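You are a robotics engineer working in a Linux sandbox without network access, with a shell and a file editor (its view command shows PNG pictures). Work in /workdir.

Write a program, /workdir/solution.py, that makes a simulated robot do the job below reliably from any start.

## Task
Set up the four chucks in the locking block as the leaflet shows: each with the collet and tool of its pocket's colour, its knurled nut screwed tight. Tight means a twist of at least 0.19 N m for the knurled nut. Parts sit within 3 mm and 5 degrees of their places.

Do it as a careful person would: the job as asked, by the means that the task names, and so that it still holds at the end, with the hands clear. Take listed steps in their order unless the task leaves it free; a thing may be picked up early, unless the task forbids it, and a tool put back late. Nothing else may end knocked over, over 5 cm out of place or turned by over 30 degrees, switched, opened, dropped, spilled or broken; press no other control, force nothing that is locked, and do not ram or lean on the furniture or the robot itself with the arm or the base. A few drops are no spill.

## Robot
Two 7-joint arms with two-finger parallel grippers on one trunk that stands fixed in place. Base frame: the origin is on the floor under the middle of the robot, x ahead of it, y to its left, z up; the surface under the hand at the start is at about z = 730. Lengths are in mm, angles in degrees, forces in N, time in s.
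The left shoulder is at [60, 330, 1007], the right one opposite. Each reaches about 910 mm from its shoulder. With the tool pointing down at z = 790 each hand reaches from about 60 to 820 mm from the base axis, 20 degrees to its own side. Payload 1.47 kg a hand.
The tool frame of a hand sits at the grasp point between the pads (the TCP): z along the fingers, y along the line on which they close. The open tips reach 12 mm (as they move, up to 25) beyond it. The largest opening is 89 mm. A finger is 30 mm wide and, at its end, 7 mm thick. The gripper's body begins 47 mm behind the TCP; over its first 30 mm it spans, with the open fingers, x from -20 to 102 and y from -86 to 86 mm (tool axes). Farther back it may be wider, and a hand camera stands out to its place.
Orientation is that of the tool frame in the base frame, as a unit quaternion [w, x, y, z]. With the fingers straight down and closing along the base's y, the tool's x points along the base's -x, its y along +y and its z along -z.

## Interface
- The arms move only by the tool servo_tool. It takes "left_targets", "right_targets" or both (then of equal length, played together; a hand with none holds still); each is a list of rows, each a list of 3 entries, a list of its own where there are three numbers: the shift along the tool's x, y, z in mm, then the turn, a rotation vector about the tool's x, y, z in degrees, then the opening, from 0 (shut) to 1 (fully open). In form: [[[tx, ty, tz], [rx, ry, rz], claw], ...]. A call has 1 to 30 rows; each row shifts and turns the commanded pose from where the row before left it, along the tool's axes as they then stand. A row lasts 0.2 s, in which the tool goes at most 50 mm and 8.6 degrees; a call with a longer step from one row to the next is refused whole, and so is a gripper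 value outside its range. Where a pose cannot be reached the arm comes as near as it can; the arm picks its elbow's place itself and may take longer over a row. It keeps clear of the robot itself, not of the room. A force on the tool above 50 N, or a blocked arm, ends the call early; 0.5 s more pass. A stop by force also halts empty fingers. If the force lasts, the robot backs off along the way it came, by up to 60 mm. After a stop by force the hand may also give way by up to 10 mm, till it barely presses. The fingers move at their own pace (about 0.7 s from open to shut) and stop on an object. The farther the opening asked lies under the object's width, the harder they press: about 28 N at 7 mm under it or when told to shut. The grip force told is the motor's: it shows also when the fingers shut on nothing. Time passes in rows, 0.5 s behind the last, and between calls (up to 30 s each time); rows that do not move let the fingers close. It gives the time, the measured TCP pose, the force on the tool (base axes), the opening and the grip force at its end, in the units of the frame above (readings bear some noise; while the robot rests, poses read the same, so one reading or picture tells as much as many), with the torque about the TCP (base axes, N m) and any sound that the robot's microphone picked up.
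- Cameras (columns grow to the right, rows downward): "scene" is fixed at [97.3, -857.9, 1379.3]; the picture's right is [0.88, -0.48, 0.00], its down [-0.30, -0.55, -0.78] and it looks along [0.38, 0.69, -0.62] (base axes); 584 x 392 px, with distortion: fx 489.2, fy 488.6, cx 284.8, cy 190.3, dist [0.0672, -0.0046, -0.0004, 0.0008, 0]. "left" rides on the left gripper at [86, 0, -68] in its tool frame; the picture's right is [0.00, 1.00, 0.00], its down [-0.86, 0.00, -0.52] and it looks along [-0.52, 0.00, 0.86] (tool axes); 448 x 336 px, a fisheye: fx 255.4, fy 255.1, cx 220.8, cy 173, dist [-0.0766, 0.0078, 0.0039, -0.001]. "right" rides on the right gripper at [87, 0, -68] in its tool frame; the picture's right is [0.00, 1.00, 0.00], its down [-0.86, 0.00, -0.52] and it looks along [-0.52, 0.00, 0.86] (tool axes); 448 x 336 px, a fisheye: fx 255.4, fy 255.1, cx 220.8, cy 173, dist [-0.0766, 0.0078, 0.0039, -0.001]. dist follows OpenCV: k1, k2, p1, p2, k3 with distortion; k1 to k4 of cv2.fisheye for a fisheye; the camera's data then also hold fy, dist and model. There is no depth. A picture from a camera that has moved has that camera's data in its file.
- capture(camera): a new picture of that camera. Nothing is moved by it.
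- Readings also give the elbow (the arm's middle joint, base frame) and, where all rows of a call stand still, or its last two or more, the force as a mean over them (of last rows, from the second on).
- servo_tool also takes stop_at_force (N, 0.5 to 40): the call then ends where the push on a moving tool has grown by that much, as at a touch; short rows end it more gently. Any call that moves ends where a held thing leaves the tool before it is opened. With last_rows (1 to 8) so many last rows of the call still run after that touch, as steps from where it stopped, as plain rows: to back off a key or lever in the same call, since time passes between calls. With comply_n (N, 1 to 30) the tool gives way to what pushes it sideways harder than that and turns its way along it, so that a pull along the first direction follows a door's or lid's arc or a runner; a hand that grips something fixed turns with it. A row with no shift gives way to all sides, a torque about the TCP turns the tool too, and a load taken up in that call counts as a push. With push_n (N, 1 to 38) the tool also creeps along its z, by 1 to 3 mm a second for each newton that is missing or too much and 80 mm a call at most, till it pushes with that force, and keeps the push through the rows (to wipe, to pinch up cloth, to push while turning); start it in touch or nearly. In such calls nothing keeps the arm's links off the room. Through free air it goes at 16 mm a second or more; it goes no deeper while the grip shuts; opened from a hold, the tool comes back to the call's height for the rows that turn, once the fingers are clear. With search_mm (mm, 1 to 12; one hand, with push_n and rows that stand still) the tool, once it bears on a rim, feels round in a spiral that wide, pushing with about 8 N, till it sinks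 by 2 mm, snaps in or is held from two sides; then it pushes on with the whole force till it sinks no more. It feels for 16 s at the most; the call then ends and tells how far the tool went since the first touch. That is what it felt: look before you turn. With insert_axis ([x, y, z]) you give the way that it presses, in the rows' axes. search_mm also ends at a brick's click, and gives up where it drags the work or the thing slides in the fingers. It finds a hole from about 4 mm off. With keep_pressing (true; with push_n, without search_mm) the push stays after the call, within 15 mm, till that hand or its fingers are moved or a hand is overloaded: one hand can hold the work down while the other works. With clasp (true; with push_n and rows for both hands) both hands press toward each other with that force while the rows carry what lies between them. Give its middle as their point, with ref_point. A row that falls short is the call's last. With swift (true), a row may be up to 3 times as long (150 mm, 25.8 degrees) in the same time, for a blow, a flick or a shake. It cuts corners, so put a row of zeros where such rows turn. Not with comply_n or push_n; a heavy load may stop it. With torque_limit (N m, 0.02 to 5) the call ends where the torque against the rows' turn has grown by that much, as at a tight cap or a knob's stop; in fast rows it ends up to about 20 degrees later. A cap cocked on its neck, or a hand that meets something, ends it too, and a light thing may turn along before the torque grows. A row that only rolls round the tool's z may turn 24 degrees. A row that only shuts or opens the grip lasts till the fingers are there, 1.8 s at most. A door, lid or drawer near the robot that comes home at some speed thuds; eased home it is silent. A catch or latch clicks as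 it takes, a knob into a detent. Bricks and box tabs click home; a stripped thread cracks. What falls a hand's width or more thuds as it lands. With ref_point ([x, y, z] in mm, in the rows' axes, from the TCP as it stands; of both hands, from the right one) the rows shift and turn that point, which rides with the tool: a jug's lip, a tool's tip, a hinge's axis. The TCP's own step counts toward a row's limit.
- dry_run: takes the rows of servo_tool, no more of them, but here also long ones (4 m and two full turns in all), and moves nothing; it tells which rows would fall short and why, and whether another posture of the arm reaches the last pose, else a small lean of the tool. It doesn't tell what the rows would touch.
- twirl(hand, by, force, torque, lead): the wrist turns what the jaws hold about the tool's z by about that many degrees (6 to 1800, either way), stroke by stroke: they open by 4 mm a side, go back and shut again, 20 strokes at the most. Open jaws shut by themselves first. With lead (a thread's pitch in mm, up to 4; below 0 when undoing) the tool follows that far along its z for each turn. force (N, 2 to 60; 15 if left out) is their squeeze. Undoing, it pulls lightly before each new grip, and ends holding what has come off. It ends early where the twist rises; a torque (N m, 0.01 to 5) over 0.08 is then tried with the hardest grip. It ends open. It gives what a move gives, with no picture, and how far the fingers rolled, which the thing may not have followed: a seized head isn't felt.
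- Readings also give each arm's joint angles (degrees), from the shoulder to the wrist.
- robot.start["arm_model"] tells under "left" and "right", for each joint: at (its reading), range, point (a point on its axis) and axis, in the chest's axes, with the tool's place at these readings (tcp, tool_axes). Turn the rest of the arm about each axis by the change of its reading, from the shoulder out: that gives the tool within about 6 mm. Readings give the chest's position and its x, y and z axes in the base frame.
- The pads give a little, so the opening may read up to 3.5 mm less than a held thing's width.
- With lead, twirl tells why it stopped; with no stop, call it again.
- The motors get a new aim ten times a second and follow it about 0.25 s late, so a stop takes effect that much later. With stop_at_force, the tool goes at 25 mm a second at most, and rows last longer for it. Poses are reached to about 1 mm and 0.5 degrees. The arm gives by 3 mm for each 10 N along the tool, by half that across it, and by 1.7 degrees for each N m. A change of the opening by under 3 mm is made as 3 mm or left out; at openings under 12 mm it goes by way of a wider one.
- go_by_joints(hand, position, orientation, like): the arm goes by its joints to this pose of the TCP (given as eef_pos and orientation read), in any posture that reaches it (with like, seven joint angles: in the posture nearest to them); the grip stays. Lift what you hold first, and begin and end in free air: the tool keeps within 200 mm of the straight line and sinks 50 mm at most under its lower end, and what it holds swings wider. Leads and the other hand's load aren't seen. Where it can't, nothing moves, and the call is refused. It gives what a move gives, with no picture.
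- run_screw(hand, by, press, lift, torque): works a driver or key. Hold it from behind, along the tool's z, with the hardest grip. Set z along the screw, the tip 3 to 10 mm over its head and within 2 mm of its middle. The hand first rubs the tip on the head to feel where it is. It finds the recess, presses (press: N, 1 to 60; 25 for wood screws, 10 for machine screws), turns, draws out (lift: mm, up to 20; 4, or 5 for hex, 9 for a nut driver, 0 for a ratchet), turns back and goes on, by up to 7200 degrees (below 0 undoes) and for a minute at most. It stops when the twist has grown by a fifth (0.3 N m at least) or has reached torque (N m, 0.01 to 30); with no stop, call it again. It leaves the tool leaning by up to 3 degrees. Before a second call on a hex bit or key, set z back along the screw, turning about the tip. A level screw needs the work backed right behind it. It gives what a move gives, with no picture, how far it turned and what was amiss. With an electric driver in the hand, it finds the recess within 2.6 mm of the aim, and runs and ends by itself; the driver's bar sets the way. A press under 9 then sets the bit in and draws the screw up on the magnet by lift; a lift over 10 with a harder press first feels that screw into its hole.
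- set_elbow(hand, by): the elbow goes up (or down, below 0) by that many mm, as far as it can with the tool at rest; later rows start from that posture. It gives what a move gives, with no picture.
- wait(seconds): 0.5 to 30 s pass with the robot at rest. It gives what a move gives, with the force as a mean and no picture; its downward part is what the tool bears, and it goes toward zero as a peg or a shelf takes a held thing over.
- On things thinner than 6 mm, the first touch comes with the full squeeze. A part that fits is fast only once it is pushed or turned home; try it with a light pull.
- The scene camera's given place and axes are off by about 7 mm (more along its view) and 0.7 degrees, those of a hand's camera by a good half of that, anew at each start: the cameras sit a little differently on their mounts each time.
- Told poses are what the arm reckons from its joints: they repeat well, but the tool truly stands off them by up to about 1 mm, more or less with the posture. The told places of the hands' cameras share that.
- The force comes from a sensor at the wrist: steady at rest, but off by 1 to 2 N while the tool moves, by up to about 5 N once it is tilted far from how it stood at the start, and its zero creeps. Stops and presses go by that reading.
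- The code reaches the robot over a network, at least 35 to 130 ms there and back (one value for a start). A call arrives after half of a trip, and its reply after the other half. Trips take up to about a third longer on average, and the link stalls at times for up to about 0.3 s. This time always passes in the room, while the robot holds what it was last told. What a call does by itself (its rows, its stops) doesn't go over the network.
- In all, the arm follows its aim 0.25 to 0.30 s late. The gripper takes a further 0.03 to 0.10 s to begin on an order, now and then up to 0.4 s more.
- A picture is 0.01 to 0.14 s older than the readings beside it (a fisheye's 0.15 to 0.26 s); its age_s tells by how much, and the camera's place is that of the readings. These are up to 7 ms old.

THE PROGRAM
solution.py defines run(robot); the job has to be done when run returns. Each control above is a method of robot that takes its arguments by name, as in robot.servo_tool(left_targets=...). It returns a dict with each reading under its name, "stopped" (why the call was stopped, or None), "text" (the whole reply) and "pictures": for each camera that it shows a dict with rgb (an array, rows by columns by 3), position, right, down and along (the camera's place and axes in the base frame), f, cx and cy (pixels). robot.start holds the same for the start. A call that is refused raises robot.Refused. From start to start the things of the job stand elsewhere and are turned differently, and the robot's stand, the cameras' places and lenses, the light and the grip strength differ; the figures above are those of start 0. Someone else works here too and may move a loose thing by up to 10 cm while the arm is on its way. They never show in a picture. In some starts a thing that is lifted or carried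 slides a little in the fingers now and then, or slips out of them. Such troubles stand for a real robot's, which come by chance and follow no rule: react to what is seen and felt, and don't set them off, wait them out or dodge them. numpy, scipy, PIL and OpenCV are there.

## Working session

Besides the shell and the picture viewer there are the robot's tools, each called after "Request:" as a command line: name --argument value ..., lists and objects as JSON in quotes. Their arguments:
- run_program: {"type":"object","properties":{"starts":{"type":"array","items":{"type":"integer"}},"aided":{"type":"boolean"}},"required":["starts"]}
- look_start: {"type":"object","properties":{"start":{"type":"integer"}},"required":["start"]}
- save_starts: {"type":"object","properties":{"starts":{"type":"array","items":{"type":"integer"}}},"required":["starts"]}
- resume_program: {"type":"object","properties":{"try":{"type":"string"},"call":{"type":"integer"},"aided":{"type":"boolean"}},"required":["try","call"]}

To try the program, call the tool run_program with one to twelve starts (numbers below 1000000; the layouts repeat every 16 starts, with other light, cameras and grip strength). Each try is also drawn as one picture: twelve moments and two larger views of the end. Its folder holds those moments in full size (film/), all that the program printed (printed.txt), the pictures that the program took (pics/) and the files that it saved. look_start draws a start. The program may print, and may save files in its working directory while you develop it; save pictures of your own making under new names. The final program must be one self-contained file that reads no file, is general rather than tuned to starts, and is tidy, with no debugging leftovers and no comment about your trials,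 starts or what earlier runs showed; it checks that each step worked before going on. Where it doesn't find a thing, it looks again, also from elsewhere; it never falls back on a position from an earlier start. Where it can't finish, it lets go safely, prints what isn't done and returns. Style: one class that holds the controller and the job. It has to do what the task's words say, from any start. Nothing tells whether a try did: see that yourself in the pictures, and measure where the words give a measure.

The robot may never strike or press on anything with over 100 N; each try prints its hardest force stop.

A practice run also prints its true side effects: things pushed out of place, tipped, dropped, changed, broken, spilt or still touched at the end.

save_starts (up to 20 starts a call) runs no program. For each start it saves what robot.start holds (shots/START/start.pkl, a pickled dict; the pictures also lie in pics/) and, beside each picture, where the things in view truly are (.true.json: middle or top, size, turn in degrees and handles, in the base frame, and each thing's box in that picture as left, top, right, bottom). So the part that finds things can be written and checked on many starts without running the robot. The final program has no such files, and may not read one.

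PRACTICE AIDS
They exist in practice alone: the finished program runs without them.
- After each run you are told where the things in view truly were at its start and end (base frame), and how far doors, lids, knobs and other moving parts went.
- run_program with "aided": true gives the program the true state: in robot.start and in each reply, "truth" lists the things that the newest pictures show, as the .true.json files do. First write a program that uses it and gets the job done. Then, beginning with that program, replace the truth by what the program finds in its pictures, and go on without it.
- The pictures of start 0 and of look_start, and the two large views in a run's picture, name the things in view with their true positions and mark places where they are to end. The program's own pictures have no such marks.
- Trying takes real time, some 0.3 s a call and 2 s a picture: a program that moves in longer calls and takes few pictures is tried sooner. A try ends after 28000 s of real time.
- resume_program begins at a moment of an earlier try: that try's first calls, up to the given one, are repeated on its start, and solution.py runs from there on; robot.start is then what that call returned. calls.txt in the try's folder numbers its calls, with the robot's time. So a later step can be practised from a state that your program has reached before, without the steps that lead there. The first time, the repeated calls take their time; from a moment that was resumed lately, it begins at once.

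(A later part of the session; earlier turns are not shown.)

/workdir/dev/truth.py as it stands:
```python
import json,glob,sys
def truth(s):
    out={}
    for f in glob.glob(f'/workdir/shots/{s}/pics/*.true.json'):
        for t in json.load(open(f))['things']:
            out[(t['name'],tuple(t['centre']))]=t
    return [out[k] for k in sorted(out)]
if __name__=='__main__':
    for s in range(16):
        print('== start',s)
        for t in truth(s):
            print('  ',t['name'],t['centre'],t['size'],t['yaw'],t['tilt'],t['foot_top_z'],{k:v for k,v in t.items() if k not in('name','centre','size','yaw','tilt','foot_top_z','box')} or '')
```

```bash
cd /workdir; cat src/s3_plan.py src/s4_class.py
```

```text
# ---------------------------------------------------------------------------------------------- room and reach

def raised(frame, by):
    return pose(UP * by) @ frame


def terrain(leaflet, parts):
    """Height maps of all that is on the table, widened for the fingers, for the hand's body and for the arm."""
    width = LEAFLET.width / 2 + 10 if leaflet is not None else 450
    leaflet = pose((150, 0, TABLE_TOP)) @ turned('y', LEAFLET.lean) if leaflet is None else leaflet
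    clouds = [carried(leaflet, grid([-10, 0], np.arange(-width, width, 3), np.arange(0, LEAFLET.length, 3)))]
    cloud = np.vstack(clouds + [carried(part.pose, skin_of(part.model)) for part in parts])
    height = fixture_map().copy()
    np.maximum.at(height, map_cells(cloud), cloud[:, 2])
    fine, wide, far = [cv2.dilate(height, cv2.getStructuringElement(shape, (size, size)))
                       for shape, size in ((cv2.MORPH_CROSS, 3), (cv2.MORPH_ELLIPSE, 11), (cv2.MORPH_RECT, 49))]
    return Record(fine=fine, wide=wide, far=far)


def room_over(height, frames, points):
    """For each of many poses, how far the points that it carries stay over a height map."""
    placed = carried(frames.astype(np.float32), points.astype(np.float32))
    return (placed[..., 2] - height[map_cells(placed)]).min(-1)


@lru_cache(None)
def finger_points(width):
    return np.vstack([box_skin(low, high, 5 if high[2] > finger_tip(width) - 10 else 8)
                      for low, high in finger_boxes(width)])


@lru_cache(None)
def body_points():
    return np.vstack([box_skin(low, high, 14 if high[2] > -100 else 24) for low, high in BODY_BOXES])


def hand_room(ground, frames, widths):
    """How far the hand could sink from each of many poses, at any of some openings."""
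    fingers = np.vstack([finger_points(round(width)) for width in widths])
    return np.minimum(room_over(ground.fine, frames, fingers), room_over(ground.wide, frames, body_points()))


def grip_width(model):
    zone = KINDS[model[0]].zone
    outline = np.array(OUTLINES[model])
    return 2 * outline[(outline[:, 1] >= zone[0] - 3) & (outline[:, 1] <= zone[1]), 0].max() \
        if model[0] != 'chuck' else 32.0


@lru_cache(None)
def grips(model):
    """The ways to hold a part, the best first: a cost, the hand's slant to the part's axis, its pose on the part."""
    kind, width = KINDS[model[0]], grip_width(model)
    tip, heights, skin = finger_tip(width), np.arange(*kind.zone) + 0.5, skin_of(model, 3.0)
    boxes = [np.sort(box, 0) for box in finger_boxes(width + 1.5) + BODY_BOXES]
    found = []
    for slant, aim, across, deep in product(range(-105, 106, 15), kind.aims, (0, -6, 6, -11, 11), (3, 6, 11)):
        frame = pose(UP * aim) @ turned('y', 180 + slant) @ pose((-across, 0, deep - tip))
        x, _, z = carried(inverse(frame), heights[:, None] * UP).T
        held = np.mean((np.abs(x) < 14) & (z < tip - 1.5) & (z > tip - 38))
        points = carried(inverse(frame), skin)
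        if held < 0.2 or any(((points > low - (2, 0, 2)) & (points < high + (2, 0, 2))).all(1).any() for low, high in boxes):
            continue
        found.append((abs(slant) / 3 + 15 * (1 - held) + abs(across) * (0.3 if slant == 0 else 0.1) + deep / 50,
                      slant, frame))
    return sorted(found, key=lambda grip: grip[0])


def arm_chain(model, joints):
    """For many postures: a point on each joint's axis, the axes, and the tool's pose, in the chest's frame."""
    turn, shift = np.tile(np.eye(3), (len(joints), 1, 1)), np.zeros((len(joints), 3))
    points, axes = [], []
    for axis, point, angles in zip(unit(model['axis']), np.array(model['point']), np.radians(joints - model['at']).T):
        points.append(turn @ point + shift)
        axes.append(turn @ axis)
        turn = turn @ Rotation.from_rotvec(angles[:, None] * axis).as_matrix()
        shift = points[-1] - turn @ point
    tools = np.tile(np.eye(4), (len(joints), 1, 1))
    tools[:, :3, :3], tools[:, :3, 3] = turn @ np.transpose(model['tool_axes']), turn @ np.array(model['tcp']) + shift
    return np.stack(points, 1), np.stack(axes, 1), tools


def arm_postures(model, side, goals, joints=None, rounds=30):
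    """Postures with the elbow up for many tool poses in the chest's frame, and whether each gets there."""
    if joints is None:
        outward = goals[:, :3, 3] - 240 * goals[:, :3, 2] - model['point'][0]
        bearing, camera = [np.degrees(np.arctan2(v[:, 1], v[:, 0]))
                           for v in (outward, goals[:, :3, 0] * -goals[:, 2:3, 2] + goals[:, :3, 2] * goals[:, 2:3, 0])]
        joints = np.tile([0.0, 10, 0, 100, 0, 60, 0], (len(goals), 1))
        joints[:, 0], joints[:, 6] = -side * bearing, (side * ((camera - bearing + 180) % 360 - 180)).clip(-150, 150)
    low, high = np.transpose(model['range'])
    for left in range(rounds, 0, -1):
        points, axes, tools = arm_chain(model, joints)
        twist = Rotation.from_matrix(goals[:, :3, :3] @ tools[:, :3, :3].transpose(0, 2, 1)).as_rotvec()
        error = np.hstack([(goals - tools)[:, :3, 3] / 300, twist])[..., None]
        rates = np.concatenate([np.cross(axes, tools[:, None, :3, 3] - points) / 300, axes], 2)
        wish = np.radians(joints * (0, 0, -0.5, 0, 0, 0, 0))[..., None] * (left > 8)
        jacobian = rates.transpose(0, 2, 1)
        step = (rates @ np.linalg.solve(jacobian @ rates + 1e-3 * np.eye(6), error - jacobian @ wish) + wish)[..., 0]
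        step *= np.minimum(1, 0.4 / np.abs(step).max(1, keepdims=True).clip(1e-9))
        joints = (joints + np.degrees(step)).clip(low + (8, 8, 8, 30, 8, 8, 12), high - (8, 8, 8, 10, 8, 8, 12))
    return joints, np.linalg.norm(error[..., 0], axis=1) < 0.003


def strain(joints):
    """A cost for postures that leave the arm little freedom."""
    return (np.maximum(np.abs(joints[:, 6]) - 100, 0) / 8 + np.abs(joints[:, 6]) / 90 + np.abs(joints[:, 4]) / 30
            + np.maximum(55 - joints[:, 3], 0) / 4 + np.maximum(joints[:, 3] - 150, 0) / 4 + np.abs(joints[:, 2]) / 10)


def squared(hold):
    """A part's pose in the tool frame once the pads have brought its axis into the plane between them."""
    grip = carried(hold, UP * np.dot(hold[:3, 2], 15 * UP - hold[:3, 3]))
    frame = pose_along((0, 0, 0), hold[:3, 2] * (1, 0, 1), hold[:3, 0])
    frame[:3, 3] = grip * (1, 0, 1) - frame[:3, 2] * np.dot(grip - hold[:3, 3], hold[:3, 2])
    return frame


def name_of(part):
    kind, colour = part.model
    return kind if colour is None else COLOURS[colour] + ' ' + kind


class ChuckSetter:
    """Finds the parts with the hand cameras and puts them together in the leaflet's order."""

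    def __init__(self, robot):
        self.robot = robot
        self.state = dict(robot.start)
        self.arms = robot.start['arm_model']
        self.chest = pose(self.state['chest position'])
        self.chest[:3, :3] = np.transpose(self.state['chest axes'])
        self.opening = {hand: min(self.state[hand + '_width'], FULL_OPENING) for hand in SIDES}
        # Each arm reckons its own place a little differently, so each has its own idea of where the site is.
        self.site = {hand: pose((500, 0, 742)) for hand in SIDES}
        self.camera_error = {hand: np.zeros(6) for hand in SIDES}
        self.camera_seat = {hand: inverse(self.told_pose(hand)) @ self.start_view(hand).mount for hand in SIDES}
        self.wood = {}
        self.leaflet = None
        self.parts = []
        self.stacks = [[] for _ in POCKETS]
        self.tight = [False for _ in POCKETS]
        self.load = None
        self.parked = set()

    def told_pose(self, hand):
        w, x, y, z = self.state[hand + '_orientation']
        return pose(self.state[hand + '_eef_pos'], Rotation.from_quat([x, y, z, w]).as_rotvec(degrees=True))

    def tool(self, hand):
        return inverse(self.site[hand]) @ self.told_pose(hand)

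    def width(self, hand):
        return self.state[hand + '_width']

    def start_view(self, hand):
        return make_view(hand, self.robot.start['pictures'][hand], self.robot.start[hand + '_width'])

    # ------------------------------------------------------------------------------------------ the site

    def aim(self, view):
        """Place a view's camera in the site by what is known so far."""
        error, mount = self.camera_error[view.hand], inverse(self.site[view.hand]) @ view.mount
        view.eye, view.tool = mount @ pose(error[:3], error[3:]), mount @ inverse(self.camera_seat[view.hand])
        view.clear = clear_pixels(view, view.tool, 2 if error.any() else 12)
        return view

    def read(self, view):
        """Work out what a view would show without any parts, and what its pixels look like."""
        view.bare_depth, view.bare_look = fixture_backdrop(self.aim(view), self.leaflet)
        board = view.rgb[(view.bare_look == WOOD) & (view.clear > 0)]
        if len(board) > 3000 or view.hand not in self.wood:
            self.wood[view.hand] = np.median(board, 0) if len(board) else np.array([175, 155, 122])
        view.like, view.sprites = likeness(view, self.wood[view.hand]), {}
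        return view

    def find_block(self, views):
        """Put the site where the row of colour labels and pockets is; False if the views don't show it."""
        xs, ys = np.arange(-300, 500, 3), np.arange(-600, 600, 3)
        plane = grid(xs, ys, [BLOCK_TOP])
        maps = np.zeros((BLACK + 1, len(xs), len(ys)), np.float32)
        for view in map(self.aim, views):
            like = likeness(view, np.percentile(view.rgb[..., 1], 80) * np.array([1.12, 1, 0.8]))
            label = np.where(view.clear, like.argmax(0), UNKNOWN).astype(np.uint8)
            for material, layer in enumerate(maps):
                shown = sample(np.float32(label == material), project(view, plane)).reshape(layer.shape)
                np.maximum(layer, cv2.GaussianBlur(shown, (0, 0), 1.2), out=layer)
        marks = [(c, -34, y + dy) for c, (_, y) in enumerate(POCKETS) for dy in (-12, 0, 12)]
        marks += [(BLACK, x, y) for x, y in POCKETS]
        fits = []
        for yaw in range(-20, 21, 2):
            score = sum(np.roll(maps[material], -np.rint(carried(turned('z', yaw), (x, y, 0))[:2] / 3).astype(int),
                                (0, 1)) for material, x, y in marks) / len(marks)
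            row, column = np.unravel_index(score.argmax(), score.shape)
            fits.append((score.max(), xs[row], ys[column], yaw))
        score, x, y, yaw = max(fits)
        if score > 0.45:
            self.site = {hand: site @ pose((x, y, 0), yaw * UP) for hand, site in self.site.items()}
        return score > 0.45

    def calibrate(self, hand, views, height_slack):
        """Fit an arm's site and the error of its camera's mount to the edges of the fixtures."""
        contour, first = fixture_contour(), self.site[hand]
        slack = np.array([10, 10, height_slack, 2, 3, 3, 6, 0.5, 0.5, 0.5])

        def apply(values):
            self.site[hand], self.camera_error[hand] = first @ pose(values[:3], values[3] * UP), values[4:]
            for view in views:
                view.eye = inverse(self.site[hand]) @ view.mount @ pose(values[4:7], values[7:])

        def misses(values):
            apply(values * slack)
            return np.concatenate([edge_misses(view, *found) for view, found in zip(views, edges)] + [values])

        values = np.concatenate([np.zeros(4), self.camera_error[hand]]) / slack
        for reach in (9, 6, 4, 3, 2):
            edges = [matched_edges(view, contour, reach) for view in map(self.aim, views)]
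            values = least_squares(misses, values, loss='cauchy', f_scale=reach / 5, max_nfev=8).x
            apply(values * slack)

    def find_leaflet(self, views):
        """Find the leaning leaflet, which stands in the hands' way behind the board."""
        yaws = np.arange(-20, 21, 2.5)
        places = grid(np.arange(130, 300, 6), np.arange(-240, 241, 12), [TABLE_TOP])
        face = grid([0], np.linspace(-0.49, 0.49, 15) * LEAFLET.width, (8, 25, 60, 120))
        frames = np.array([turned('z', yaw) @ turned('y', LEAFLET.lean) for yaw in yaws])
        points = np.float32(carried(frames, face) + places[:, None, None])
        score = 0
        for view in views:
            paper = np.maximum(view.like[WHITE], view.like[FLANK]) > view.like[TABLE]
            vote = np.where(paper, 1, -3 * (view.like[TABLE] > 50)) * (view.bare_look == TABLE) * view.clear
            score += sample(np.float32(vote), project(view, points)).sum(2)
        place, yaw = np.unravel_index(score.argmax(), score.shape)
        self.leaflet = pose(places[place]) @ frames[yaw]

    # ------------------------------------------------------------------------------------------ the parts

    def missing(self):
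        """The kinds of part of which fewer are known than the job needs."""
        known = [part.model for part in self.parts]
        return [model for model in OUTLINES if known.count(model) < (4 if model[1] is None else 1)]

    def others(self, part):
        return [other for other in self.parts if other is not part]

    def detect(self, views):
        """Add the missing parts that the views show, the plainest first."""
        count = None
        while self.missing() and count != len(self.parts):
            count = len(self.parts)
            for view in views:
                stage(view, self.parts)
            material = {model: BLACK if model[1] is None else model[1] for model in self.missing()}
            found = seeds(sorted(set(material.values())), views)
            rivals = [fit_at(model, seed, best_views(views, seed, 5))
                      for model in material for seed in found[material[model]]]
            while self.adopt_best(rivals, views):
                pass

    def adopt_best(self, rivals, views):
        """Take on the rival that the views speak for most, if they do for any."""
        rivals[:] = [part for part in rivals if part.model in self.missing()]
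        scores = [support(part, best_views(views, patch_of(part), 8)) for part in rivals]
        scores = [score * (score > 0.25 * sight) for score, sight in scores]
        if not any(scores):
            return False
        part = rivals.pop(int(np.argmax(scores)))
        self.parts.append(settle(part, best_views(views, patch_of(part), 6)))
        for view in best_views(views, patch_of(part), len(views)):
            stage(view, self.parts)
        return True

    def confirm(self, part, views):
        """Bring a part's pose up to date with new views; False if they don't show it where it was."""
        for view in views:
            stage(view, self.others(part))
        fits = [part, fit_at(part.model, patch_of(part), views)] if len(views) > 1 else [part]
        fits = [settle(fit, views) for fit in fits]
        scores = [support(fit, views) for fit in fits]
        best = int(np.argmax([score * (1 if k else 1.08) for k, (score, _) in enumerate(scores)]))
        if scores[best][0] < 0.25 * scores[best][1]:
            return False
        vars(part).update(vars(with_slots(fits[best], views)))
        return True
```

```bash
cd /workdir; cat src/s5_move.py; cat src/dev_tail.py
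```

```text
    # ------------------------------------------------------------------------------------------ motions

    def call(self, control, **arguments):
        """Use one of the robot's controls and keep its readings."""
        reply = getattr(self.robot, control)(**arguments)
        self.state.update(reply)
        return reply

    def servo(self, hand, rows, **options):
        """Play rows of shifts and turns; tells why they ended early, if they did."""
        rows = [[list(map(float, shift)), list(map(float, turn)), self.opening[hand] / FULL_OPENING]
                for shift, turn in rows]
        for first in range(0, len(rows), 30):
            stopped = self.call('servo_tool', **{hand + '_targets': rows[first:first + 30]}, **options)['stopped']
            if stopped:
                return stopped
        return None

    def glide(self, hand, goal, step=30.0, **options):
        """Move the tool along a straight line."""
        start = self.tool(hand)
        shift, turn = carried(inverse(start), goal[:3, 3]), turn_between(start, goal)
        count = int(max(np.linalg.norm(shift) / step, np.linalg.norm(turn) / 6)) + 1
        rows = [(carried(pose(turn=-turn * k / count), shift / count), turn / count) for k in range(count)]
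        return self.servo(hand, rows, **options)

    def line_up(self, hand, goal, within=0.4):
        """Move the tool to a pose nearby, and make up for what the arm falls short."""
        for _ in range(4):
            tool = self.tool(hand)
            if np.linalg.norm((goal - tool)[:2, 3]) < within and abs((goal - tool)[2, 3]) < 1 \
                    and np.linalg.norm(turn_between(tool, goal)) < 0.5:
                return
            self.require_free(self.glide(hand, goal, 15.0))

    @staticmethod
    def require_free(stopped):
        if stopped:
            raise RuntimeError('a move ended early: ' + stopped)

    def lower(self, hand, goal, force=5.0, step=3.0):
        """Move gently to a pose; True if something was touched on the way."""
        return self.glide(hand, goal, step, stop_at_force=force) is not None

    def set_fingers(self, hand, opening):
        self.opening[hand] = min(opening, FULL_OPENING)
        self.servo(hand, [(np.zeros(3), np.zeros(3))])

    def postures(self, hand, goals, joints=None):
        """For many tool poses: the arm's posture, and whether it gets there."""
        return arm_postures(self.arms[hand], SIDES[hand], inverse(self.chest) @ self.site[hand] @ goals, joints)

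    def arm_room(self, hand, ground, joints):
        """For many postures: the tool's pose, and how far the forearm stays over all that is on the table."""
        points, _, tools = arm_chain(self.arms[hand], joints)
        chest = inverse(self.site[hand]) @ self.chest
        forearm = carried(chest, np.linspace(points[:, 3], points[:, 4], 6, axis=1))
        return chest @ tools, (forearm[..., 2] - ground.far[map_cells(forearm)]).min(1) - 60

    def ground(self):
        return terrain(self.leaflet, self.others(self.load and self.load.part))

    def way_room(self, hand, ground, first, last):
        """How far the hand, its load and the forearm stay clear at each step of a move by the joints."""
        tools, room = self.arm_room(hand, ground, np.linspace(first, last, 41))
        points = [body_points(), finger_points(round(self.width(hand)))[::5]]
        if self.load:
            points.append(carried(self.load.hold, skin_of(self.load.part.model, 8.0)))
        sag = tools[[0, -1], 2, 3].min() - tools[:, 2, 3].min()
        return np.minimum(room, room_over(ground.wide, tools, np.vstack(points))) - 1000 * (sag > 45)

    def overhead(self, hand, frame, height, joints=None):
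        """A pose that the arm reaches over a given one, at a height or more, and its posture."""
        shoulder = carried(inverse(self.site[hand]) @ self.chest, self.arms[hand]['point'][0])
        lift, inward = max(height - frame[2, 3], 0), unit((shoulder - frame[:3, 3]) * (1, 1, 0))
        goals = np.array([pose(lift * (UP + share * inward)) @ frame for share in (0, 0.15, 0.3, 0.5)])
        joints, reached = self.postures(hand, goals, joints if joints is None else np.tile(joints, (4, 1)))
        return (goals[reached.argmax()], joints[reached.argmax()]) if reached.any() else None

    def travel(self, hand, goal):
        """Take a hand to a pose, rising as far as is needed to clear all on the way."""
        for other in SIDES:
            if other != hand and other not in self.parked:
                self.park(other)
        self.parked.discard(hand)
        self.cross(hand, goal)

    def cross(self, hand, goal):
        ground, start = self.ground(), self.tool(hand)
        now, final = np.array(self.state[hand + '_joint angles']), self.overhead(hand, goal, -np.inf)
        margin = np.minimum(np.linspace(4, 164, 41), np.linspace(164, 4, 41)).clip(max=20)
        for height in np.arange(min(start[2, 3], goal[2, 3]), 420, 20) if final else ():
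            first = self.overhead(hand, start, height, now) if height > start[2, 3] else (start, now)
            last = self.overhead(hand, goal, height, final[1])
            if first and last and (self.way_room(hand, ground, first[1], last[1]) > margin).all():
                if first[0] is not start:
                    self.require_free(self.glide(hand, first[0]))
                self.swing(hand, *last)
                if height > goal[2, 3]:
                    self.require_free(self.glide(hand, goal))
                return
        raise RuntimeError('there is no clear way for the %s hand' % hand)

    def swing(self, hand, goal, joints):
        goal = self.site[hand] @ goal
        x, y, z, w = Rotation.from_matrix(goal[:3, :3]).as_quat().tolist()
        self.require_free(self.call('go_by_joints', hand=hand, position=goal[:3, 3].tolist(),
                                    orientation=[w, x, y, z], like=joints.tolist())['stopped'])

    def park(self, hand):
        side = SIDES[hand]
        rest = self.chest @ pose((260, 600 * side, 20), 235 * side * UP) @ turned('y', 180)
        self.cross(hand, inverse(self.site[hand]) @ rest)
        self.parked.add(hand)

    # ------------------------------------------------------------------------------------------ looking

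    def snap(self, hand):
        """A new view from where a hand is, once it has come to rest."""
        self.call('wait', seconds=0.5)
        return make_view(hand, self.call('capture', camera=hand)['pictures'][hand], self.width(hand))

    def viewpoints(self, hand, point, choices):
        """Tool poses that have a point in the picture's middle, for choices of distance, turn and outward lean."""
        shoulder = carried(inverse(self.site[hand]) @ self.chest, self.arms[hand]['point'][0])
        bearing = np.degrees(np.arctan2(*(point - shoulder)[1::-1]))
        frames = []
        for distance, turn, lean in choices:
            frame = turned('z', bearing) @ turned('y', -lean) @ turned('z', 180 + SIDES[hand] * turn) @ turned('y', 180)
            frames.append(pose(point - carried(frame @ self.camera_seat[hand], distance * UP)) @ frame)
        return np.array(frames)

    def view_of(self, hand, point, distance, turn, lean):
        """A list with the view of a point taken that way, or an empty one if the arm can't get there."""
        goal = self.viewpoints(hand, np.array(point, float), [(distance, turn, lean)])
        if not self.postures(hand, goal)[1][0]:
            return []
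        self.travel(hand, goal[0])
        return [self.snap(hand)]

    def nearer_hand(self, point):
        return 'left' if carried(self.site['left'], point)[1] > 0 else 'right'

    def close_view(self, hand, point, earlier, target=None):
        """A near and open view of a point, from another side than the earlier ones."""
        choices = grid((190, 240, 300), np.arange(-150, 151, 30), (0, 20, 40, 55))
        goals, ground = self.viewpoints(hand, point, choices), self.ground()
        joints, reached = self.postures(hand, goals)
        room = np.minimum(room_over(ground.far, goals, np.vstack([body_points(), finger_points(89)])[::9]),
                          self.arm_room(hand, ground, joints)[1])
        eyes = (goals @ self.camera_seat[hand])[:, :3, 3]
        sight = np.linspace(point, eyes, 60, axis=1)[:, 3:]
        hidden = (sight[..., 2] < terrain(self.leaflet, self.others(target)).wide[map_cells(sight)]).sum(1)
        cost = choices[:, 0] / 12 + strain(joints) / 3 + 6 * hidden.clip(max=4) + 1000 * (~reached | (room < 15))
        cost += np.abs(joints - self.state[hand + '_joint angles']).max(1) / 40
        cost += np.maximum(angle_between(eyes - point, UP) - 32, 0) / 2
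        for view in earlier:
            cost += np.maximum(45 - angle_between(eyes - point, view.eye[:3, 3] - point), 0) / 2
        if cost.min() >= 1000:
            raise RuntimeError('the %s hand has no place to look from' % hand)
        self.set_fingers(hand, FULL_OPENING) if self.opening[hand] < FULL_OPENING else None
        self.travel(hand, goals[cost.argmin()])
        return self.read(self.snap(hand))

    def table_views(self, hand, turn=0):
        """Views straight down on a hand's half of the table."""
        side, views = SIDES[hand], []
        self.set_fingers(hand, FULL_OPENING)
        for x, y in ((-120, 330), (70, 390), (70, 130), (-120, 110)):
            views += self.view_of(hand, (x, side * y, TABLE_TOP), 330, turn, 30 if turn == 0 else 15)
        return views

    def feel_height(self, hand):
        """Touch the block's top with the fingertips, and put the site at that height."""
        spot = np.array([0, 75.0 * SIDES[hand], BLOCK_TOP])
        goals = np.array([pose(spot, turn * UP) @ turned('y', 180) @ pose(-finger_tip(0) * UP) for turn in (0, 180)])
        joints, reached = self.postures(hand, goals)
        goal = goals[np.argmin(strain(joints) + 1000 * ~reached)]
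        self.travel(hand, raised(goal, 120))
        self.set_fingers(hand, 0.0)
        if not self.lower(hand, raised(goal, 10), step=5.0) and self.lower(hand, raised(goal, -10), 3.0, 0.6):
            self.call('wait', seconds=0.5)
            self.site[hand] = self.site[hand] @ pose(UP * (self.tool(hand) - goal)[2, 3])
        self.glide(hand, raised(goal, 120))
        self.set_fingers(hand, FULL_OPENING)

    def survey(self):
        """Find the block, set the cameras right by it, and find the leaflet and the parts."""
        views = [self.start_view(hand) for hand in SIDES]
        for hand, x in product(SIDES, (-50, 100)):
            if self.find_block(views):
                break
            views += self.view_of(hand, (x, 120 * SIDES[hand], TABLE_TOP), 400, 0, 30)
        else:
            if not self.find_block(views):
                raise RuntimeError('the locking block is not to be seen')
        for hand, side in SIDES.items():
            views += self.table_views(hand)
            for turn, lean in ((0, 5), (80, 15), (150, 10), (-80, 15), (-150, 10)):
                views += self.view_of(hand, (0, 75 * side, BLOCK_TOP), 230, turn, lean)
            own = [view for view in views if view.hand == hand]
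            self.calibrate(hand, own, 10.0)
            self.feel_height(hand)
            self.calibrate(hand, own, 0.01)
        self.find_leaflet([self.read(view) for view in views])
        self.detect([self.read(view) for view in views])
        return views


# ======================= development only =======================
import pickle as _pk, time as _tm, os as _os, traceback as _tb
np.set_printoptions(suppress=True, linewidth=220, precision=1)
_TN = {'twist drill': 0, 'reamer': 1, 'edge finder': 2, 'spot drill': 3}
def _model(n):
    if n == 'collet chuck': return ('chuck', None)
    if n == 'knurled nut': return ('nut', None)
    if n in _TN: return ('tool', _TN[n])
    if n.endswith(' collet'): return ('collet', COLOURS.index(n.split()[0]))
class Dev(ChuckSetter):
    n = 0; last = None
    def call(self, control, **a):
        self.n += 1
        r = ChuckSetter.call(self, control, **a)
        if 'hand' in a: self.last = a['hand']
        if r.get('stopped') and 'as much as was asked' not in r['stopped']: print('   #%d STOP %s: %s' % (self.n, control, r['stopped'][:150]))
        for k in r:
            if 'sound' in k or 'heard' in k: print('   #%d %s %s' % (self.n, k, r[k]))
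        return r
    def snap(self, hand):
        v = ChuckSetter.snap(self, hand); self.lastpic = (self.n, hand); return v
    def true(self, p):
        T = self.state.get('truth')
        if T is None: return None
        T = T['things'] if isinstance(T, dict) else T
        c = carried(self.site[self.last or 'left'], centre_of(p))
        C = [t for t in T if _model(t['name']) == p.model]
        return min(C, key=lambda t: np.linalg.norm(c - t['centre'])) if C else None
    def err(self, p):
        t = self.true(p); S = self.site[self.last or 'left']; tilt = angle_between(p.pose[:3, 2], UP)
        if t is None: return 'at %s tilt %.0f' % (centre_of(p), tilt)
        W = S @ p.pose; s = 'err %s tilt %.1f/%s' % (carried(S, centre_of(p)) - t['centre'], tilt, t['tilt'])
        if p.model[0] == 'chuck': s += ' spin %.1f' % ((np.degrees(np.arctan2(W[1, 0], W[0, 0])) - t['yaw']) % 180 - 90)
        return s
    def log(self, tag, part, *a):
        h = self.last; s = ''
        if tag in ('track', 'hold'):
            d = inverse(self.tool(h))[:3, :3] @ (patch_of(a[0]) - patch_of(part))
            s = 'moved(tool) %s rot %s %s %s' % (d, turn_between(part.pose, a[0].pose), self.err(a[0]), ' '.join('%.2f' % x for x in a[1:]))
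        elif tag == 'plan':
            m = a[0]; s = 'at %s %s cost %.0f slant %d open %d drop %.1f -> %s %s' % (centre_of(part), m.hand, m.cost, m.slant, m.opening, m.drop, m.seat.pose[:3, 3], m.seat.final)
        elif tag == 'shut': s = 'w %.1f g %.0f' % (self.width(h), self.state[h + '_grip_force'])
        elif tag in ('seen',): s = self.err(part)
        elif tag == 'mouth': s = str(a[0][:3, 3])
        elif tag == 'placed':
            if 'truth' in self.state: self.call('capture', camera=h); s = self.err(part)
        else: s = ' '.join('%.1f' % x if isinstance(x, float) else str(x) for x in a)
        print('#%d t%.0f %s %s: %s' % (self.n, self.state['time_s'], tag, name_of(part), s))
        if tag in ('track', 'hold', 'seen'):
            self.rec.append(dict(tag=tag, pic=self.lastpic, model=part.model, before=part.pose.copy(), after=a[0].pose.copy() if a else None, true=self.true(a[0] if a else part), width=self.width(h),
                                 others=[Record(**vars(p)) for p in self.others(part)], slots=part.slots_known))
    def checkpoint(self, tag):
        d = {k: v for k, v in vars(self).items() if k not in ('robot', 'state', 'rec')}; d['state'] = {k: v for k, v in self.state.items() if k != 'pictures'}
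        _pk.dump(d, open('ck_%s.pkl' % tag, 'wb')); print('== checkpoint', tag, 'call', self.n, 'cpu %.0f' % _tm.process_time())
    def survey(self):
        v = ChuckSetter.survey(self)
        print('site', {h: s[:3, 3] for h, s in self.site.items()}, self.camera_error, 'leaflet', self.leaflet[:2, 3], 'missing', self.missing())
        return v
    def advance(self, part):
        self.checkpoint('%04d' % self.n)
        ChuckSetter.advance(self, part)
def run(robot):
    R = '/workdir/dev/resume.txt'; t0 = _tm.time()
    if _os.path.exists(R) and robot.start['time_s'] > 0:
        J = Dev.__new__(Dev); vars(J).update(_pk.load(open(open(R).read().strip(), 'rb'))); J.robot = robot; J.state.update(robot.start); J.survey = lambda: None
    else: J = Dev(robot)
    J.rec = []
    try: J.run()
    except Exception: print(_tb.format_exc()[-1200:])
    J.checkpoint('end'); _pk.dump(J.rec, open('rec.pkl', 'wb')); print('real %.0f s' % (_tm.time() - t0))
```

```bash
cd /workdir; cat src/s6_job.py; cat dev/ds.py dev/t5.py dev/t7.py
```

```text
    # ------------------------------------------------------------------------------------------ planning

    def reach_costs(self, hand, ground, goals):
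        """For many tool poses: what it costs the arm to be there and to rise from there, infinite if it can't."""
        joints, reached = self.postures(hand, goals)
        reached &= self.arm_room(hand, ground, joints)[1] > 0
        if reached.any():
            reached[reached] = self.postures(hand, raised(goals[reached], 110), joints[reached])[1]
        return np.where(reached, strain(joints), np.inf)

    def plan(self, part, seats, hands=SIDES, most_slant=105):
        """The best way to take a part to one of some seats, or None."""
        kind, width, ground = KINDS[part.model[0]], grip_width(part.model), terrain(self.leaflet, self.others(part))
        # The turns about the part's axis begin with the one at which the fingers close along a level line.
        upward = part.pose[2, :3]
        first = np.degrees(np.arctan2(upward[1], upward[0])) if not is_standing(part) else 0
        turns = np.array([turned('z', first + 15 * k) for k in range(24)])
        askew = np.abs((part.pose @ turns)[:, 2, 1])
        apart = np.subtract.outer(np.arange(24), np.arange(24))
        reach, best = {}, Record(cost=np.inf)

        def costs(key, goals):
            if key not in reach:
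                reach[key] = self.reach_costs(key[0], ground, goals)
            return reach[key]

        for base, slant, frame in grips(part.model):
            if base >= best.cost:
                break
            grasps = part.pose @ turns @ frame
            able = (askew < 0.3) & (grasps[:, 2, 2] < -0.35) & (abs(slant) <= most_slant)
            if able.any():
                able[able] = hand_room(ground, grasps[able], (width, width + 9)) > 1.5
            if not able.any():
                continue
            roomy = hand_room(ground, grasps, (width + 20,)) > 2
            crowded = room_over(ground.wide, grasps, finger_points(round(width + 9))) < 4
            taking = np.where(able, base + 4 * ~roomy + 4 * crowded + 20 * askew + 12 * (1 + grasps[:, 2, 2]), np.inf)
            for hand, (k, seat) in product(hands, enumerate(seats)):
                cost = taking + costs((hand, slant), grasps) + seat.cost + 3 * (hand in self.parked)
                if cost.min() >= best.cost:
                    continue
                places = seat.pose @ turns @ frame
                drop = np.maximum(1 - hand_room(ground, places, (width, width + 9)), 0)
                giving = np.where(drop <= kind.drop * seat.final, 1.5 * drop, np.inf)
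                if np.isfinite(giving).any():
                    cost = cost[:, None] + giving + costs((hand, slant, k), places)
                    cost += np.where(apart % 12 * seat.keyed, np.inf, np.abs((apart + 12) % 24 - 12) / 8)
                    i, j = np.unravel_index(cost.argmin(), cost.shape)
                    if cost[i, j] < best.cost:
                        best = Record(cost=cost[i, j], hand=hand, part=part, seat=seat, grasp=grasps[i], slant=slant,
                                      opening=width + (20 if roomy[i] else 9), drop=drop[j],
                                      goal=seat.pose @ turns[j] @ inverse(turns[i]))
        return best if np.isfinite(best.cost) else None

    def final_seats(self, part):
        """The places in the block that are ready for a part."""
        kind, colour = part.model
        return [Record(pose=pose((x, y, KINDS[kind].seat)), pocket=k, final=True, keyed=kind == 'chuck', cost=0.0)
                for k, (x, y) in enumerate(POCKETS)
                if len(self.stacks[k]) == list(KINDS).index(kind) and colour in (None, k)]

    def spare_seats(self, part):
        """Free places where a part can be stood upright to be taken anew."""
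        ground = terrain(self.leaflet, self.others(part))
        if part.model[0] == 'chuck':
            spots = [(x, y, STAND_TOP - 48.4, STAND_TOP) for x, y in STAND_HOLES]
            spots += [(x, y, KINDS['chuck'].seat + 5, BLOCK_TOP + 5) for x, y in POCKETS]
        elif part.model[0] == 'tool':
            spots = [(*RACK_HOLES[part.model[1]], 0, RACK[4])]
        else:
            spots = [(x, y, 0, 0) for x, y in product((-115, -140), (80, 0, -80, -160, -240))]
        height = ground.wide if part.model[0] in ('chuck', 'tool') else ground.far
        return [Record(pose=pose(spot[:3]), pocket=None, final=False, keyed=False, cost=abs(spot[1]) / 100)
                for spot in np.array(spots, float)
                if height[map_cells(spot)] <= spot[3] + 1 and np.linalg.norm(spot[:3] - part.pose[:3, 3]) > 20]

    def plan_for(self, part):
        """The best next move of a part: to its seat, or to a spare place from which it gets there."""
        finals = self.final_seats(part)
        direct = self.plan(part, finals, most_slant={'chuck': 60, 'nut': 15}.get(part.model[0], 105))
        if direct and (direct.cost < 45 or part.model[0] == 'tool'):
            return direct
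        spares = self.spare_seats(part)
        while spares:
            move = self.plan(part, spares)
            if move is None:
                break
            kept, part.pose = part.pose, move.goal
            onward = self.plan(part, finals, most_slant=15)
            part.pose = kept
            if onward:
                return direct if direct and direct.cost < move.cost + 15 else move
            spares = [seat for seat in spares if seat is not move.seat]
        return direct

    # ------------------------------------------------------------------------------------------ taking and placing

    def track(self, part, hand):
        """Look at a part from where the hand is and put its pose right; raises if it isn't there."""
        view = self.read(self.snap(hand))
        stage(view, self.others(part))
        slack = (2, 2, 0.2, 0, 0, 2) if is_standing(part) else (1.5, 1.5, 1, 2, 2, 2)
        fit, share = polish(part, [view], slack, reaches=(6, 4, 3, 2))
        score, sight = support(fit, [view])
        self.log('track', part, fit, share, score, sight)
        if sight > 60 and score < 0.12 * sight:
            self.forget(part)
            raise RuntimeError('the %s is no longer where it was' % name_of(part))
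        change = fit.pose @ inverse(part.pose)
        part.pose = fit.pose
        return change

    def forget(self, part):
        self.parts = self.others(part)
        self.lost_at = patch_of(part)

    def take(self, move):
        """Pick a part up, and check that it is in the fingers."""
        hand, part, grasp = move.hand, move.part, move.grasp
        width = grip_width(part.model)
        above = 8 - hand_room(self.ground(), grasp[None], (width,))[0]
        above = max(above, carried(part.pose, skin_of(part.model))[:, 2].max() + 30 - grasp[2, 3])
        self.travel(hand, raised(grasp, above + 10))
        self.set_fingers(hand, move.opening)
        grasp = self.track(part, hand) @ grasp
        self.line_up(hand, raised(grasp, above + 10), 0.8)
        touched = self.lower(hand, grasp, 4.0, 5.0)
        grasp = self.track(part, hand) @ grasp
        if touched and self.tool(hand)[2, 3] > grasp[2, 3] + 3:
            raise RuntimeError('the fingers met something over the %s' % name_of(part))
        if not touched:
            self.line_up(hand, grasp, 0.6)
        self.set_fingers(hand, 0.0)
        self.log('shut', part)
        if not -4 < self.width(hand) - width < 3:
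            self.set_fingers(hand, move.opening)
            raise RuntimeError('the fingers did not close on the %s' % name_of(part))
        self.load = Record(hand=hand, part=part, hold=squared(inverse(self.tool(hand)) @ part.pose))
        around = terrain(self.leaflet, self.others(part))
        rise = 12 - room_over(around.wide, part.pose[None], skin_of(part.model, 4.0))[0]
        self.require_free(self.glide(hand, raised(self.tool(hand), max(rise, 20)), 10.0))

    def check_load(self, view):
        """Put right the pose of the held part in the fingers."""
        load = self.load
        if self.width(load.hand) < grip_width(load.part.model) - 4:
            raise RuntimeError('the %s has left the fingers' % name_of(load.part))
        load.part.pose = view.tool @ load.hold
        fit, share = polish(load.part, [view], (1.5, 0.3, 1.5, 0.3, 2, 2), view.tool, (6, 4, 3, 2))
        self.log('hold', load.part, fit, share)
        load.part.pose, load.hold = fit.pose, inverse(view.tool) @ fit.pose

    def site_shift(self, view):
        """By how much the fixtures lie off where the arm reckons them to be in a view."""
        stage(view, self.parts)
        contour = fixture_contour()
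        rows, columns, _ = pixels_in_sight(view, contour[:, :3])
        distance = np.linalg.norm(contour[:, :3] - view.eye[:3, 3], axis=1)
        contour = contour[(view.depth[rows, columns] > distance - 8) & (distance < 320)]
        shift = np.zeros(3)
        for reach in (3, 2):
            points, *edges = matched_edges(view, contour + np.append(shift, (0, 0, 0)), reach)
            shift += least_squares(lambda more: np.append(edge_misses(view, points + more, *edges), (shift + more) * (1, 1, 2)),
                                   np.zeros(3), loss='cauchy', f_scale=0.6).x
        return shift

    def sight_seat(self, move):
        """Look at the held part and its seat; gives the tool's pose that has the part in that seat."""
        view = self.read(self.snap(move.hand))
        stage(view, self.others(move.part))
        self.check_load(view)
        shift = self.site_shift(view)
        self.log('shift', move.part, shift)
        return pose(shift * (1, 1, 0)) @ move.goal @ inverse(self.load.hold)

    def put(self, move):
        """Carry the held part to its seat, lower it till it rests there, and let go."""
        hand, part, kind = move.hand, move.part, move.part.model[0]
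        ground = self.ground()
        above = 10 - room_over(ground.wide, move.goal[None], skin_of(part.model, 4.0))[0]
        goal = move.goal @ inverse(self.load.hold)
        self.travel(hand, raised(goal, above))
        goal = self.sight_seat(move)
        mouth = {'chuck': 9, 'collet': 10, 'tool': 37, 'nut': 12}[kind]
        if kind == 'nut':
            self.line_up(hand, raised(goal, above), 0.8)
            self.lower(hand, raised(goal, mouth), 4.0, 5.0)
        elif kind == 'chuck':
            self.line_up(hand, raised(goal, above), 0.8)
            self.lower(hand, raised(goal, 20), 4.0, 5.0)
        self.line_up(hand, raised(goal, mouth if kind != 'chuck' and kind != 'collet' else self.tool(hand)[2, 3] - goal[2, 3]))
        if kind == 'tool':
            self.log('mouth', part, self.sight_seat(move) - goal)
        touched = self.lower(hand, raised(goal, move.drop or -3), 4.0, 1.0)
        self.call('wait', seconds=0.5)
        short = (self.tool(hand) - goal)[2, 3] - move.drop
        self.log('down', part, touched, short)
        if short > 3:
            self.glide(hand, raised(goal, above))
            raise RuntimeError('the %s stops %.0f mm over its seat' % (name_of(part), short))
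        self.set_fingers(hand, grip_width(part.model) + 9)
        part.pose, part.seated, self.load = move.goal, move.seat.final, None
        if part.seated:
            self.stacks[move.seat.pocket].append(part)
        if kind != 'nut' or not part.seated:
            self.glide(hand, raised(self.tool(hand), 45), 10.0)
        self.log('placed', part)

    def tighten(self, pocket, hand):
        """Screw a nut down till its twist is reached."""
        nut = self.stacks[pocket][-1]
        turn = np.degrees(np.arctan2(*self.tool(hand)[1::-1, 0])) + 180
        self.line_up(hand, pose((*POCKETS[pocket], KINDS['nut'].seat + 37.5), turn * UP) @ turned('y', 180))
        start = self.tool(hand)[2, 3]
        for _ in range(3):
            reply = self.call('twirl', hand=hand, by=1300, force=20, torque=0.3, lead=1.5)
            self.log('twirl', nut, reply['stopped'], reply.get('fingers rolled'), start - self.tool(hand)[2, 3])
            if reply['stopped']:
                break
        self.opening[hand] = self.width(hand)
        self.tight[pocket] = 'rose to the torque' in str(reply['stopped'])
        nut.pose = raised(nut.pose, -5)
        self.glide(hand, raised(self.tool(hand), 75), 10.0)

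    # ------------------------------------------------------------------------------------------ the job

    def search(self):
        """Look for the missing parts: first round the place where one was lost, then over the whole table."""
        views = []
        hand = self.nearer_hand(self.lost_at)
        for _ in range(3):
            views.append(self.close_view(hand, np.append(self.lost_at[:2], 60), views))
        self.detect(views)
        for turn, hand in product((0, 90), sorted(SIDES, key=lambda other: other != hand)):
            if self.missing():
                views += [self.read(view) for view in self.table_views(hand, turn)]
                self.detect(views)

    def advance(self, part):
        """Make one move with a part."""
        if not (part.model[0] == 'tool' and is_standing(part)):
            hand, views = self.nearer_hand(patch_of(part)), []
            for _ in range(2 if is_standing(part) else 3):
                views.append(self.close_view(hand, patch_of(part), views, part))
            if not self.confirm(part, views):
                self.forget(part)
                raise RuntimeError('the %s is not where it was' % name_of(part))
            self.log('seen', part)
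        move = self.plan_for(part)
        if move is None:
            raise RuntimeError('no hand can take the %s' % name_of(part))
        self.log('plan', part, move)
        self.take(move)
        self.put(move)
        if part.model[0] == 'nut' and part.seated:
            self.tighten(move.seat.pocket, move.hand)

    def recover(self):
        """After a move that failed: get the hands free and find what is missing."""
        if self.load:
            hand, part = self.load.hand, self.load.part
            if self.width(hand) > grip_width(part.model) - 4:
                raise NotImplementedError('holding')
            part.pose, self.load = self.tool(hand) @ self.load.hold, None
            self.forget(part)
        for hand in SIDES:
            if hand not in self.parked and self.tool(hand)[2, 3] < 200:
                self.glide(hand, raised(self.tool(hand), 60), 10.0)
        if self.missing():
            self.search()

    def work(self):
        for kind in KINDS:
            self.checkpoint(kind)
            failures = {}
            for _ in range(14):
                ready = [part for part in self.parts if part.model[0] == kind and not part.seated and self.final_seats(part)]
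                if not ready:
                    break
                part = min(ready, key=lambda part: (failures.get(id(part), 0), not is_standing(part),
                                                    self.nearer_hand(patch_of(part)) in self.parked))
                try:
                    self.advance(part)
                except (RuntimeError, self.robot.Refused) as trouble:
                    print('Trouble:', trouble)
                    failures[id(part)] = failures.get(id(part), 0) + 1
                    self.recover()

    def run(self):
        self.survey()
        self.work()
        for hand in SIDES:
            if hand not in self.parked:
                self.park(hand)
        print('stacks', [len(stack) for stack in self.stacks], self.tight)


def run(robot):
    ChuckSetter(robot).run()
# offline access to saved pictures
import sys,glob,json,pickle,re,numpy as np
sys.path.insert(0,'/workdir/dev')
from cam import load_pic
from truth import truth
import sol
from sol import *
np.set_printoptions(suppress=True,linewidth=200,precision=2)
def rundir(s): return f'/workdir/runs/012_start{s}' if s in (1,2,3,4) else f'/workdir/runs/013_start{s}'
def start(s): return pickle.load(open(f'/workdir/shots/{s}/start.pkl','rb'))
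CAL=pickle.load(open('/workdir/dev/cal16.pkl','rb'))
CAMT=np.eye(4); CAMT[:3,:3]=np.array([[0,1,0],[-0.857,0,-0.5155],[-0.5155,0,0.857]]).T; CAMT[:3,3]=[86.6,0,-68.5]
def site(s):
    v=CAL[s]; return pose([v[0],v[1],v[2]-54.4],[0,0,v[3]])
def views(s):
    v=CAL[s]; out=[]
    for h,hand in enumerate(('left','right')):
        for f in sorted(glob.glob(rundir(s)+f'/pics/*_{hand}.png')):
            w=make_view(hand,load_pic(f),0 if s in (1,2,3,4) and '000_' not in f else 88.8)
            c=v[9+6*h:15+6*h]; w.eye=inverse(site(s))@w.mount@pose(c[:3],c[3:])
            w.clear=clear_pixels(w,inverse(site(s))@w.mount@inverse(CAMT),3); w.file=f
            out.append(w)
    return out
TOOLN={'twist drill':0,'reamer':1,'edge finder':2,'spot drill':3}
def model_of(n):
    if n=='collet chuck': return ('chuck',None)
    if n=='knurled nut': return ('nut',None)
    if n in TOOLN: return ('tool',TOOLN[n])
    if n.endswith(' collet'): return ('collet',COLOURS.index(n.split()[0]))
def true_parts(s,S=None):
    out=[]; S=site(s) if S is None else S
    for t in truth(s):
        m=model_of(t['name'])
        if m is None: continue
        T=inverse(S)@pose(np.array(t['centre'])-UP*length_of(m)/2,[0,0,t['yaw']+90])
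        out.append(Record(model=m,pose=T,tilt=t['tilt'],centre=carried(inverse(S),t['centre']),t=t))
    return out
PAL=np.array([[255,0,0],[255,220,0],[0,200,0],[0,0,255],[0,0,0],[150,150,170],[70,110,150],[200,170,120],[255,255,255],[190,190,200],[120,100,80],[255,0,255]],np.uint8)
def raw_views(s):
    return [make_view(hand,load_pic(f),0 if s in (1,2,3,4) and '000_' not in f else 88.8) for hand in ('left','right') for f in sorted(glob.glob(rundir(s)+f'/pics/*_{hand}.png'))]
def setter(s): return ChuckSetter(Record(start=start(s)))
def compare(J,T,tag=''):
    used=set(); out=[]
    for t in T:
        c=[(np.linalg.norm(centre_of(p)-t.centre),i) for i,p in enumerate(J.parts) if p.model==t.model]
        if not c or min(c)[0]>25: out.append(f'{tag} MISSED {t.model} {t.centre.round()} tilt {t.tilt}'); continue
        i=min(c)[1]; used.add(i); p=J.parts[i]
        out.append((t,p,centre_of(p)-t.centre,angle_between(p.pose[:3,2],UP)))
    for i,p in enumerate(J.parts):
        if i not in used: out.append(f'{tag} EXTRA {p.model} {centre_of(p).round()} {getattr(p,"score",0)}')
    return out
def loaded(s):
    J=setter(s); J.site,J.camera_error,J.leaflet,J.parts=pickle.load(open(f'/workdir/dev/det{s}.pkl','rb'))
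    V=[J.read(v) for v in raw_views(s)]
    return J,V
def crop(v,im,c,half=40,size=160):
    u=project(v,c); d=np.linalg.norm(v.eye[:3,3]-c); k=half/d*255/(size/2)
    M=np.array([[k,0,u[0]-k*size/2],[0,k,u[1]-k*size/2]])
    return cv2.warpAffine(im,M,(size,size),flags=cv2.WARP_INVERSE_MAP|cv2.INTER_CUBIC),lambda p:(p-M[:,2])/k
from ds import *
import time
for s in map(int,sys.argv[1:]):
    t0=time.time(); J=setter(s); V0=[J.start_view(h) for h in SIDES]; ok=J.find_block(V0); e0=(inverse(site(s))@J.site)
    J.calibrate(V0); e1=(inverse(site(s))@J.site); t1=time.time()
    V=raw_views(s); J.calibrate(V); t2=time.time()
    for v in V: J.read(v)
    J.find_leaflet(V)
    for v in V: J.read(v)
    t3=time.time(); J.detect(V); t4=time.time()
    print(s,ok,e1[:3,3].round(1),J.site[:3,3].round(1),J.leaflet[:2,3],np.degrees(np.arctan2(-J.leaflet[0,1],J.leaflet[1,1])).round(1),np.diff([t0,t1,t2,t3,t4]).round(1))
    for r in compare(J,true_parts(s,J.site)):
        if isinstance(r,str): print('  ',r); continue
        t,p,e,tilt=r; spin=(np.degrees(np.arctan2(p.pose[1,0],p.pose[0,0])-np.arctan2(t.pose[1,0],t.pose[0,0]))+90)%180-90 if t.model[0]=='chuck' and t.tilt<2 else 0
        if np.abs(e).max()>2 or abs(tilt-t.tilt)>4 or abs(spin)>4 or p.score[0]/p.score[1]<0.33: print('  ',t.model,t.centre.round(),e.round(1),'tilt',t.tilt,tilt.round(),'spin',round(spin),np.round(p.score),round(p.score[0]/p.score[1],2),np.array(p.dbg[0]),p.dbg[1])
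    pickle.dump((J.site,J.camera_error,J.leaflet,J.parts),open(f'det{s}.pkl','wb'))
from ds import *
import time
def offline(s):
    J=setter(s); S,J.camera_error,J.leaflet,J.parts=pickle.load(open(f'/workdir/dev/det{s}.pkl','rb')); J.site={h:S for h in SIDES}
    return J
if __name__=='__main__':
  for s in map(int,sys.argv[1:]):
    J=offline(s); print('== start',s)
    for kind in KINDS:
        todo=sorted([p for p in J.parts if p.model[0]==kind],key=lambda p:not is_standing(p))
        for it in range(10):
            if not todo: break
            p=todo.pop(0); t=time.time(); m=J.plan_for(p)
            if m is None: print('  NONE',name_of(p),centre_of(p).round(),angle_between(p.pose[:3,2],UP).round(),round(time.time()-t,1)); todo.append(p); continue
            if m.cost>15 or not m.seat.final: print('  ',name_of(p),centre_of(p).round(),angle_between(p.pose[:3,2],UP).round(),m.hand,'cost',round(m.cost),'slant',m.slant,'open',m.opening,'drop',round(m.drop,1),m.seat.pose[:3,3],m.seat.final,round(time.time()-t,1))
            p.pose=m.goal
            if m.seat.final: p.seated=True; J.stacks[m.seat.pocket].append(p)
            else: todo.insert(0,p)
```

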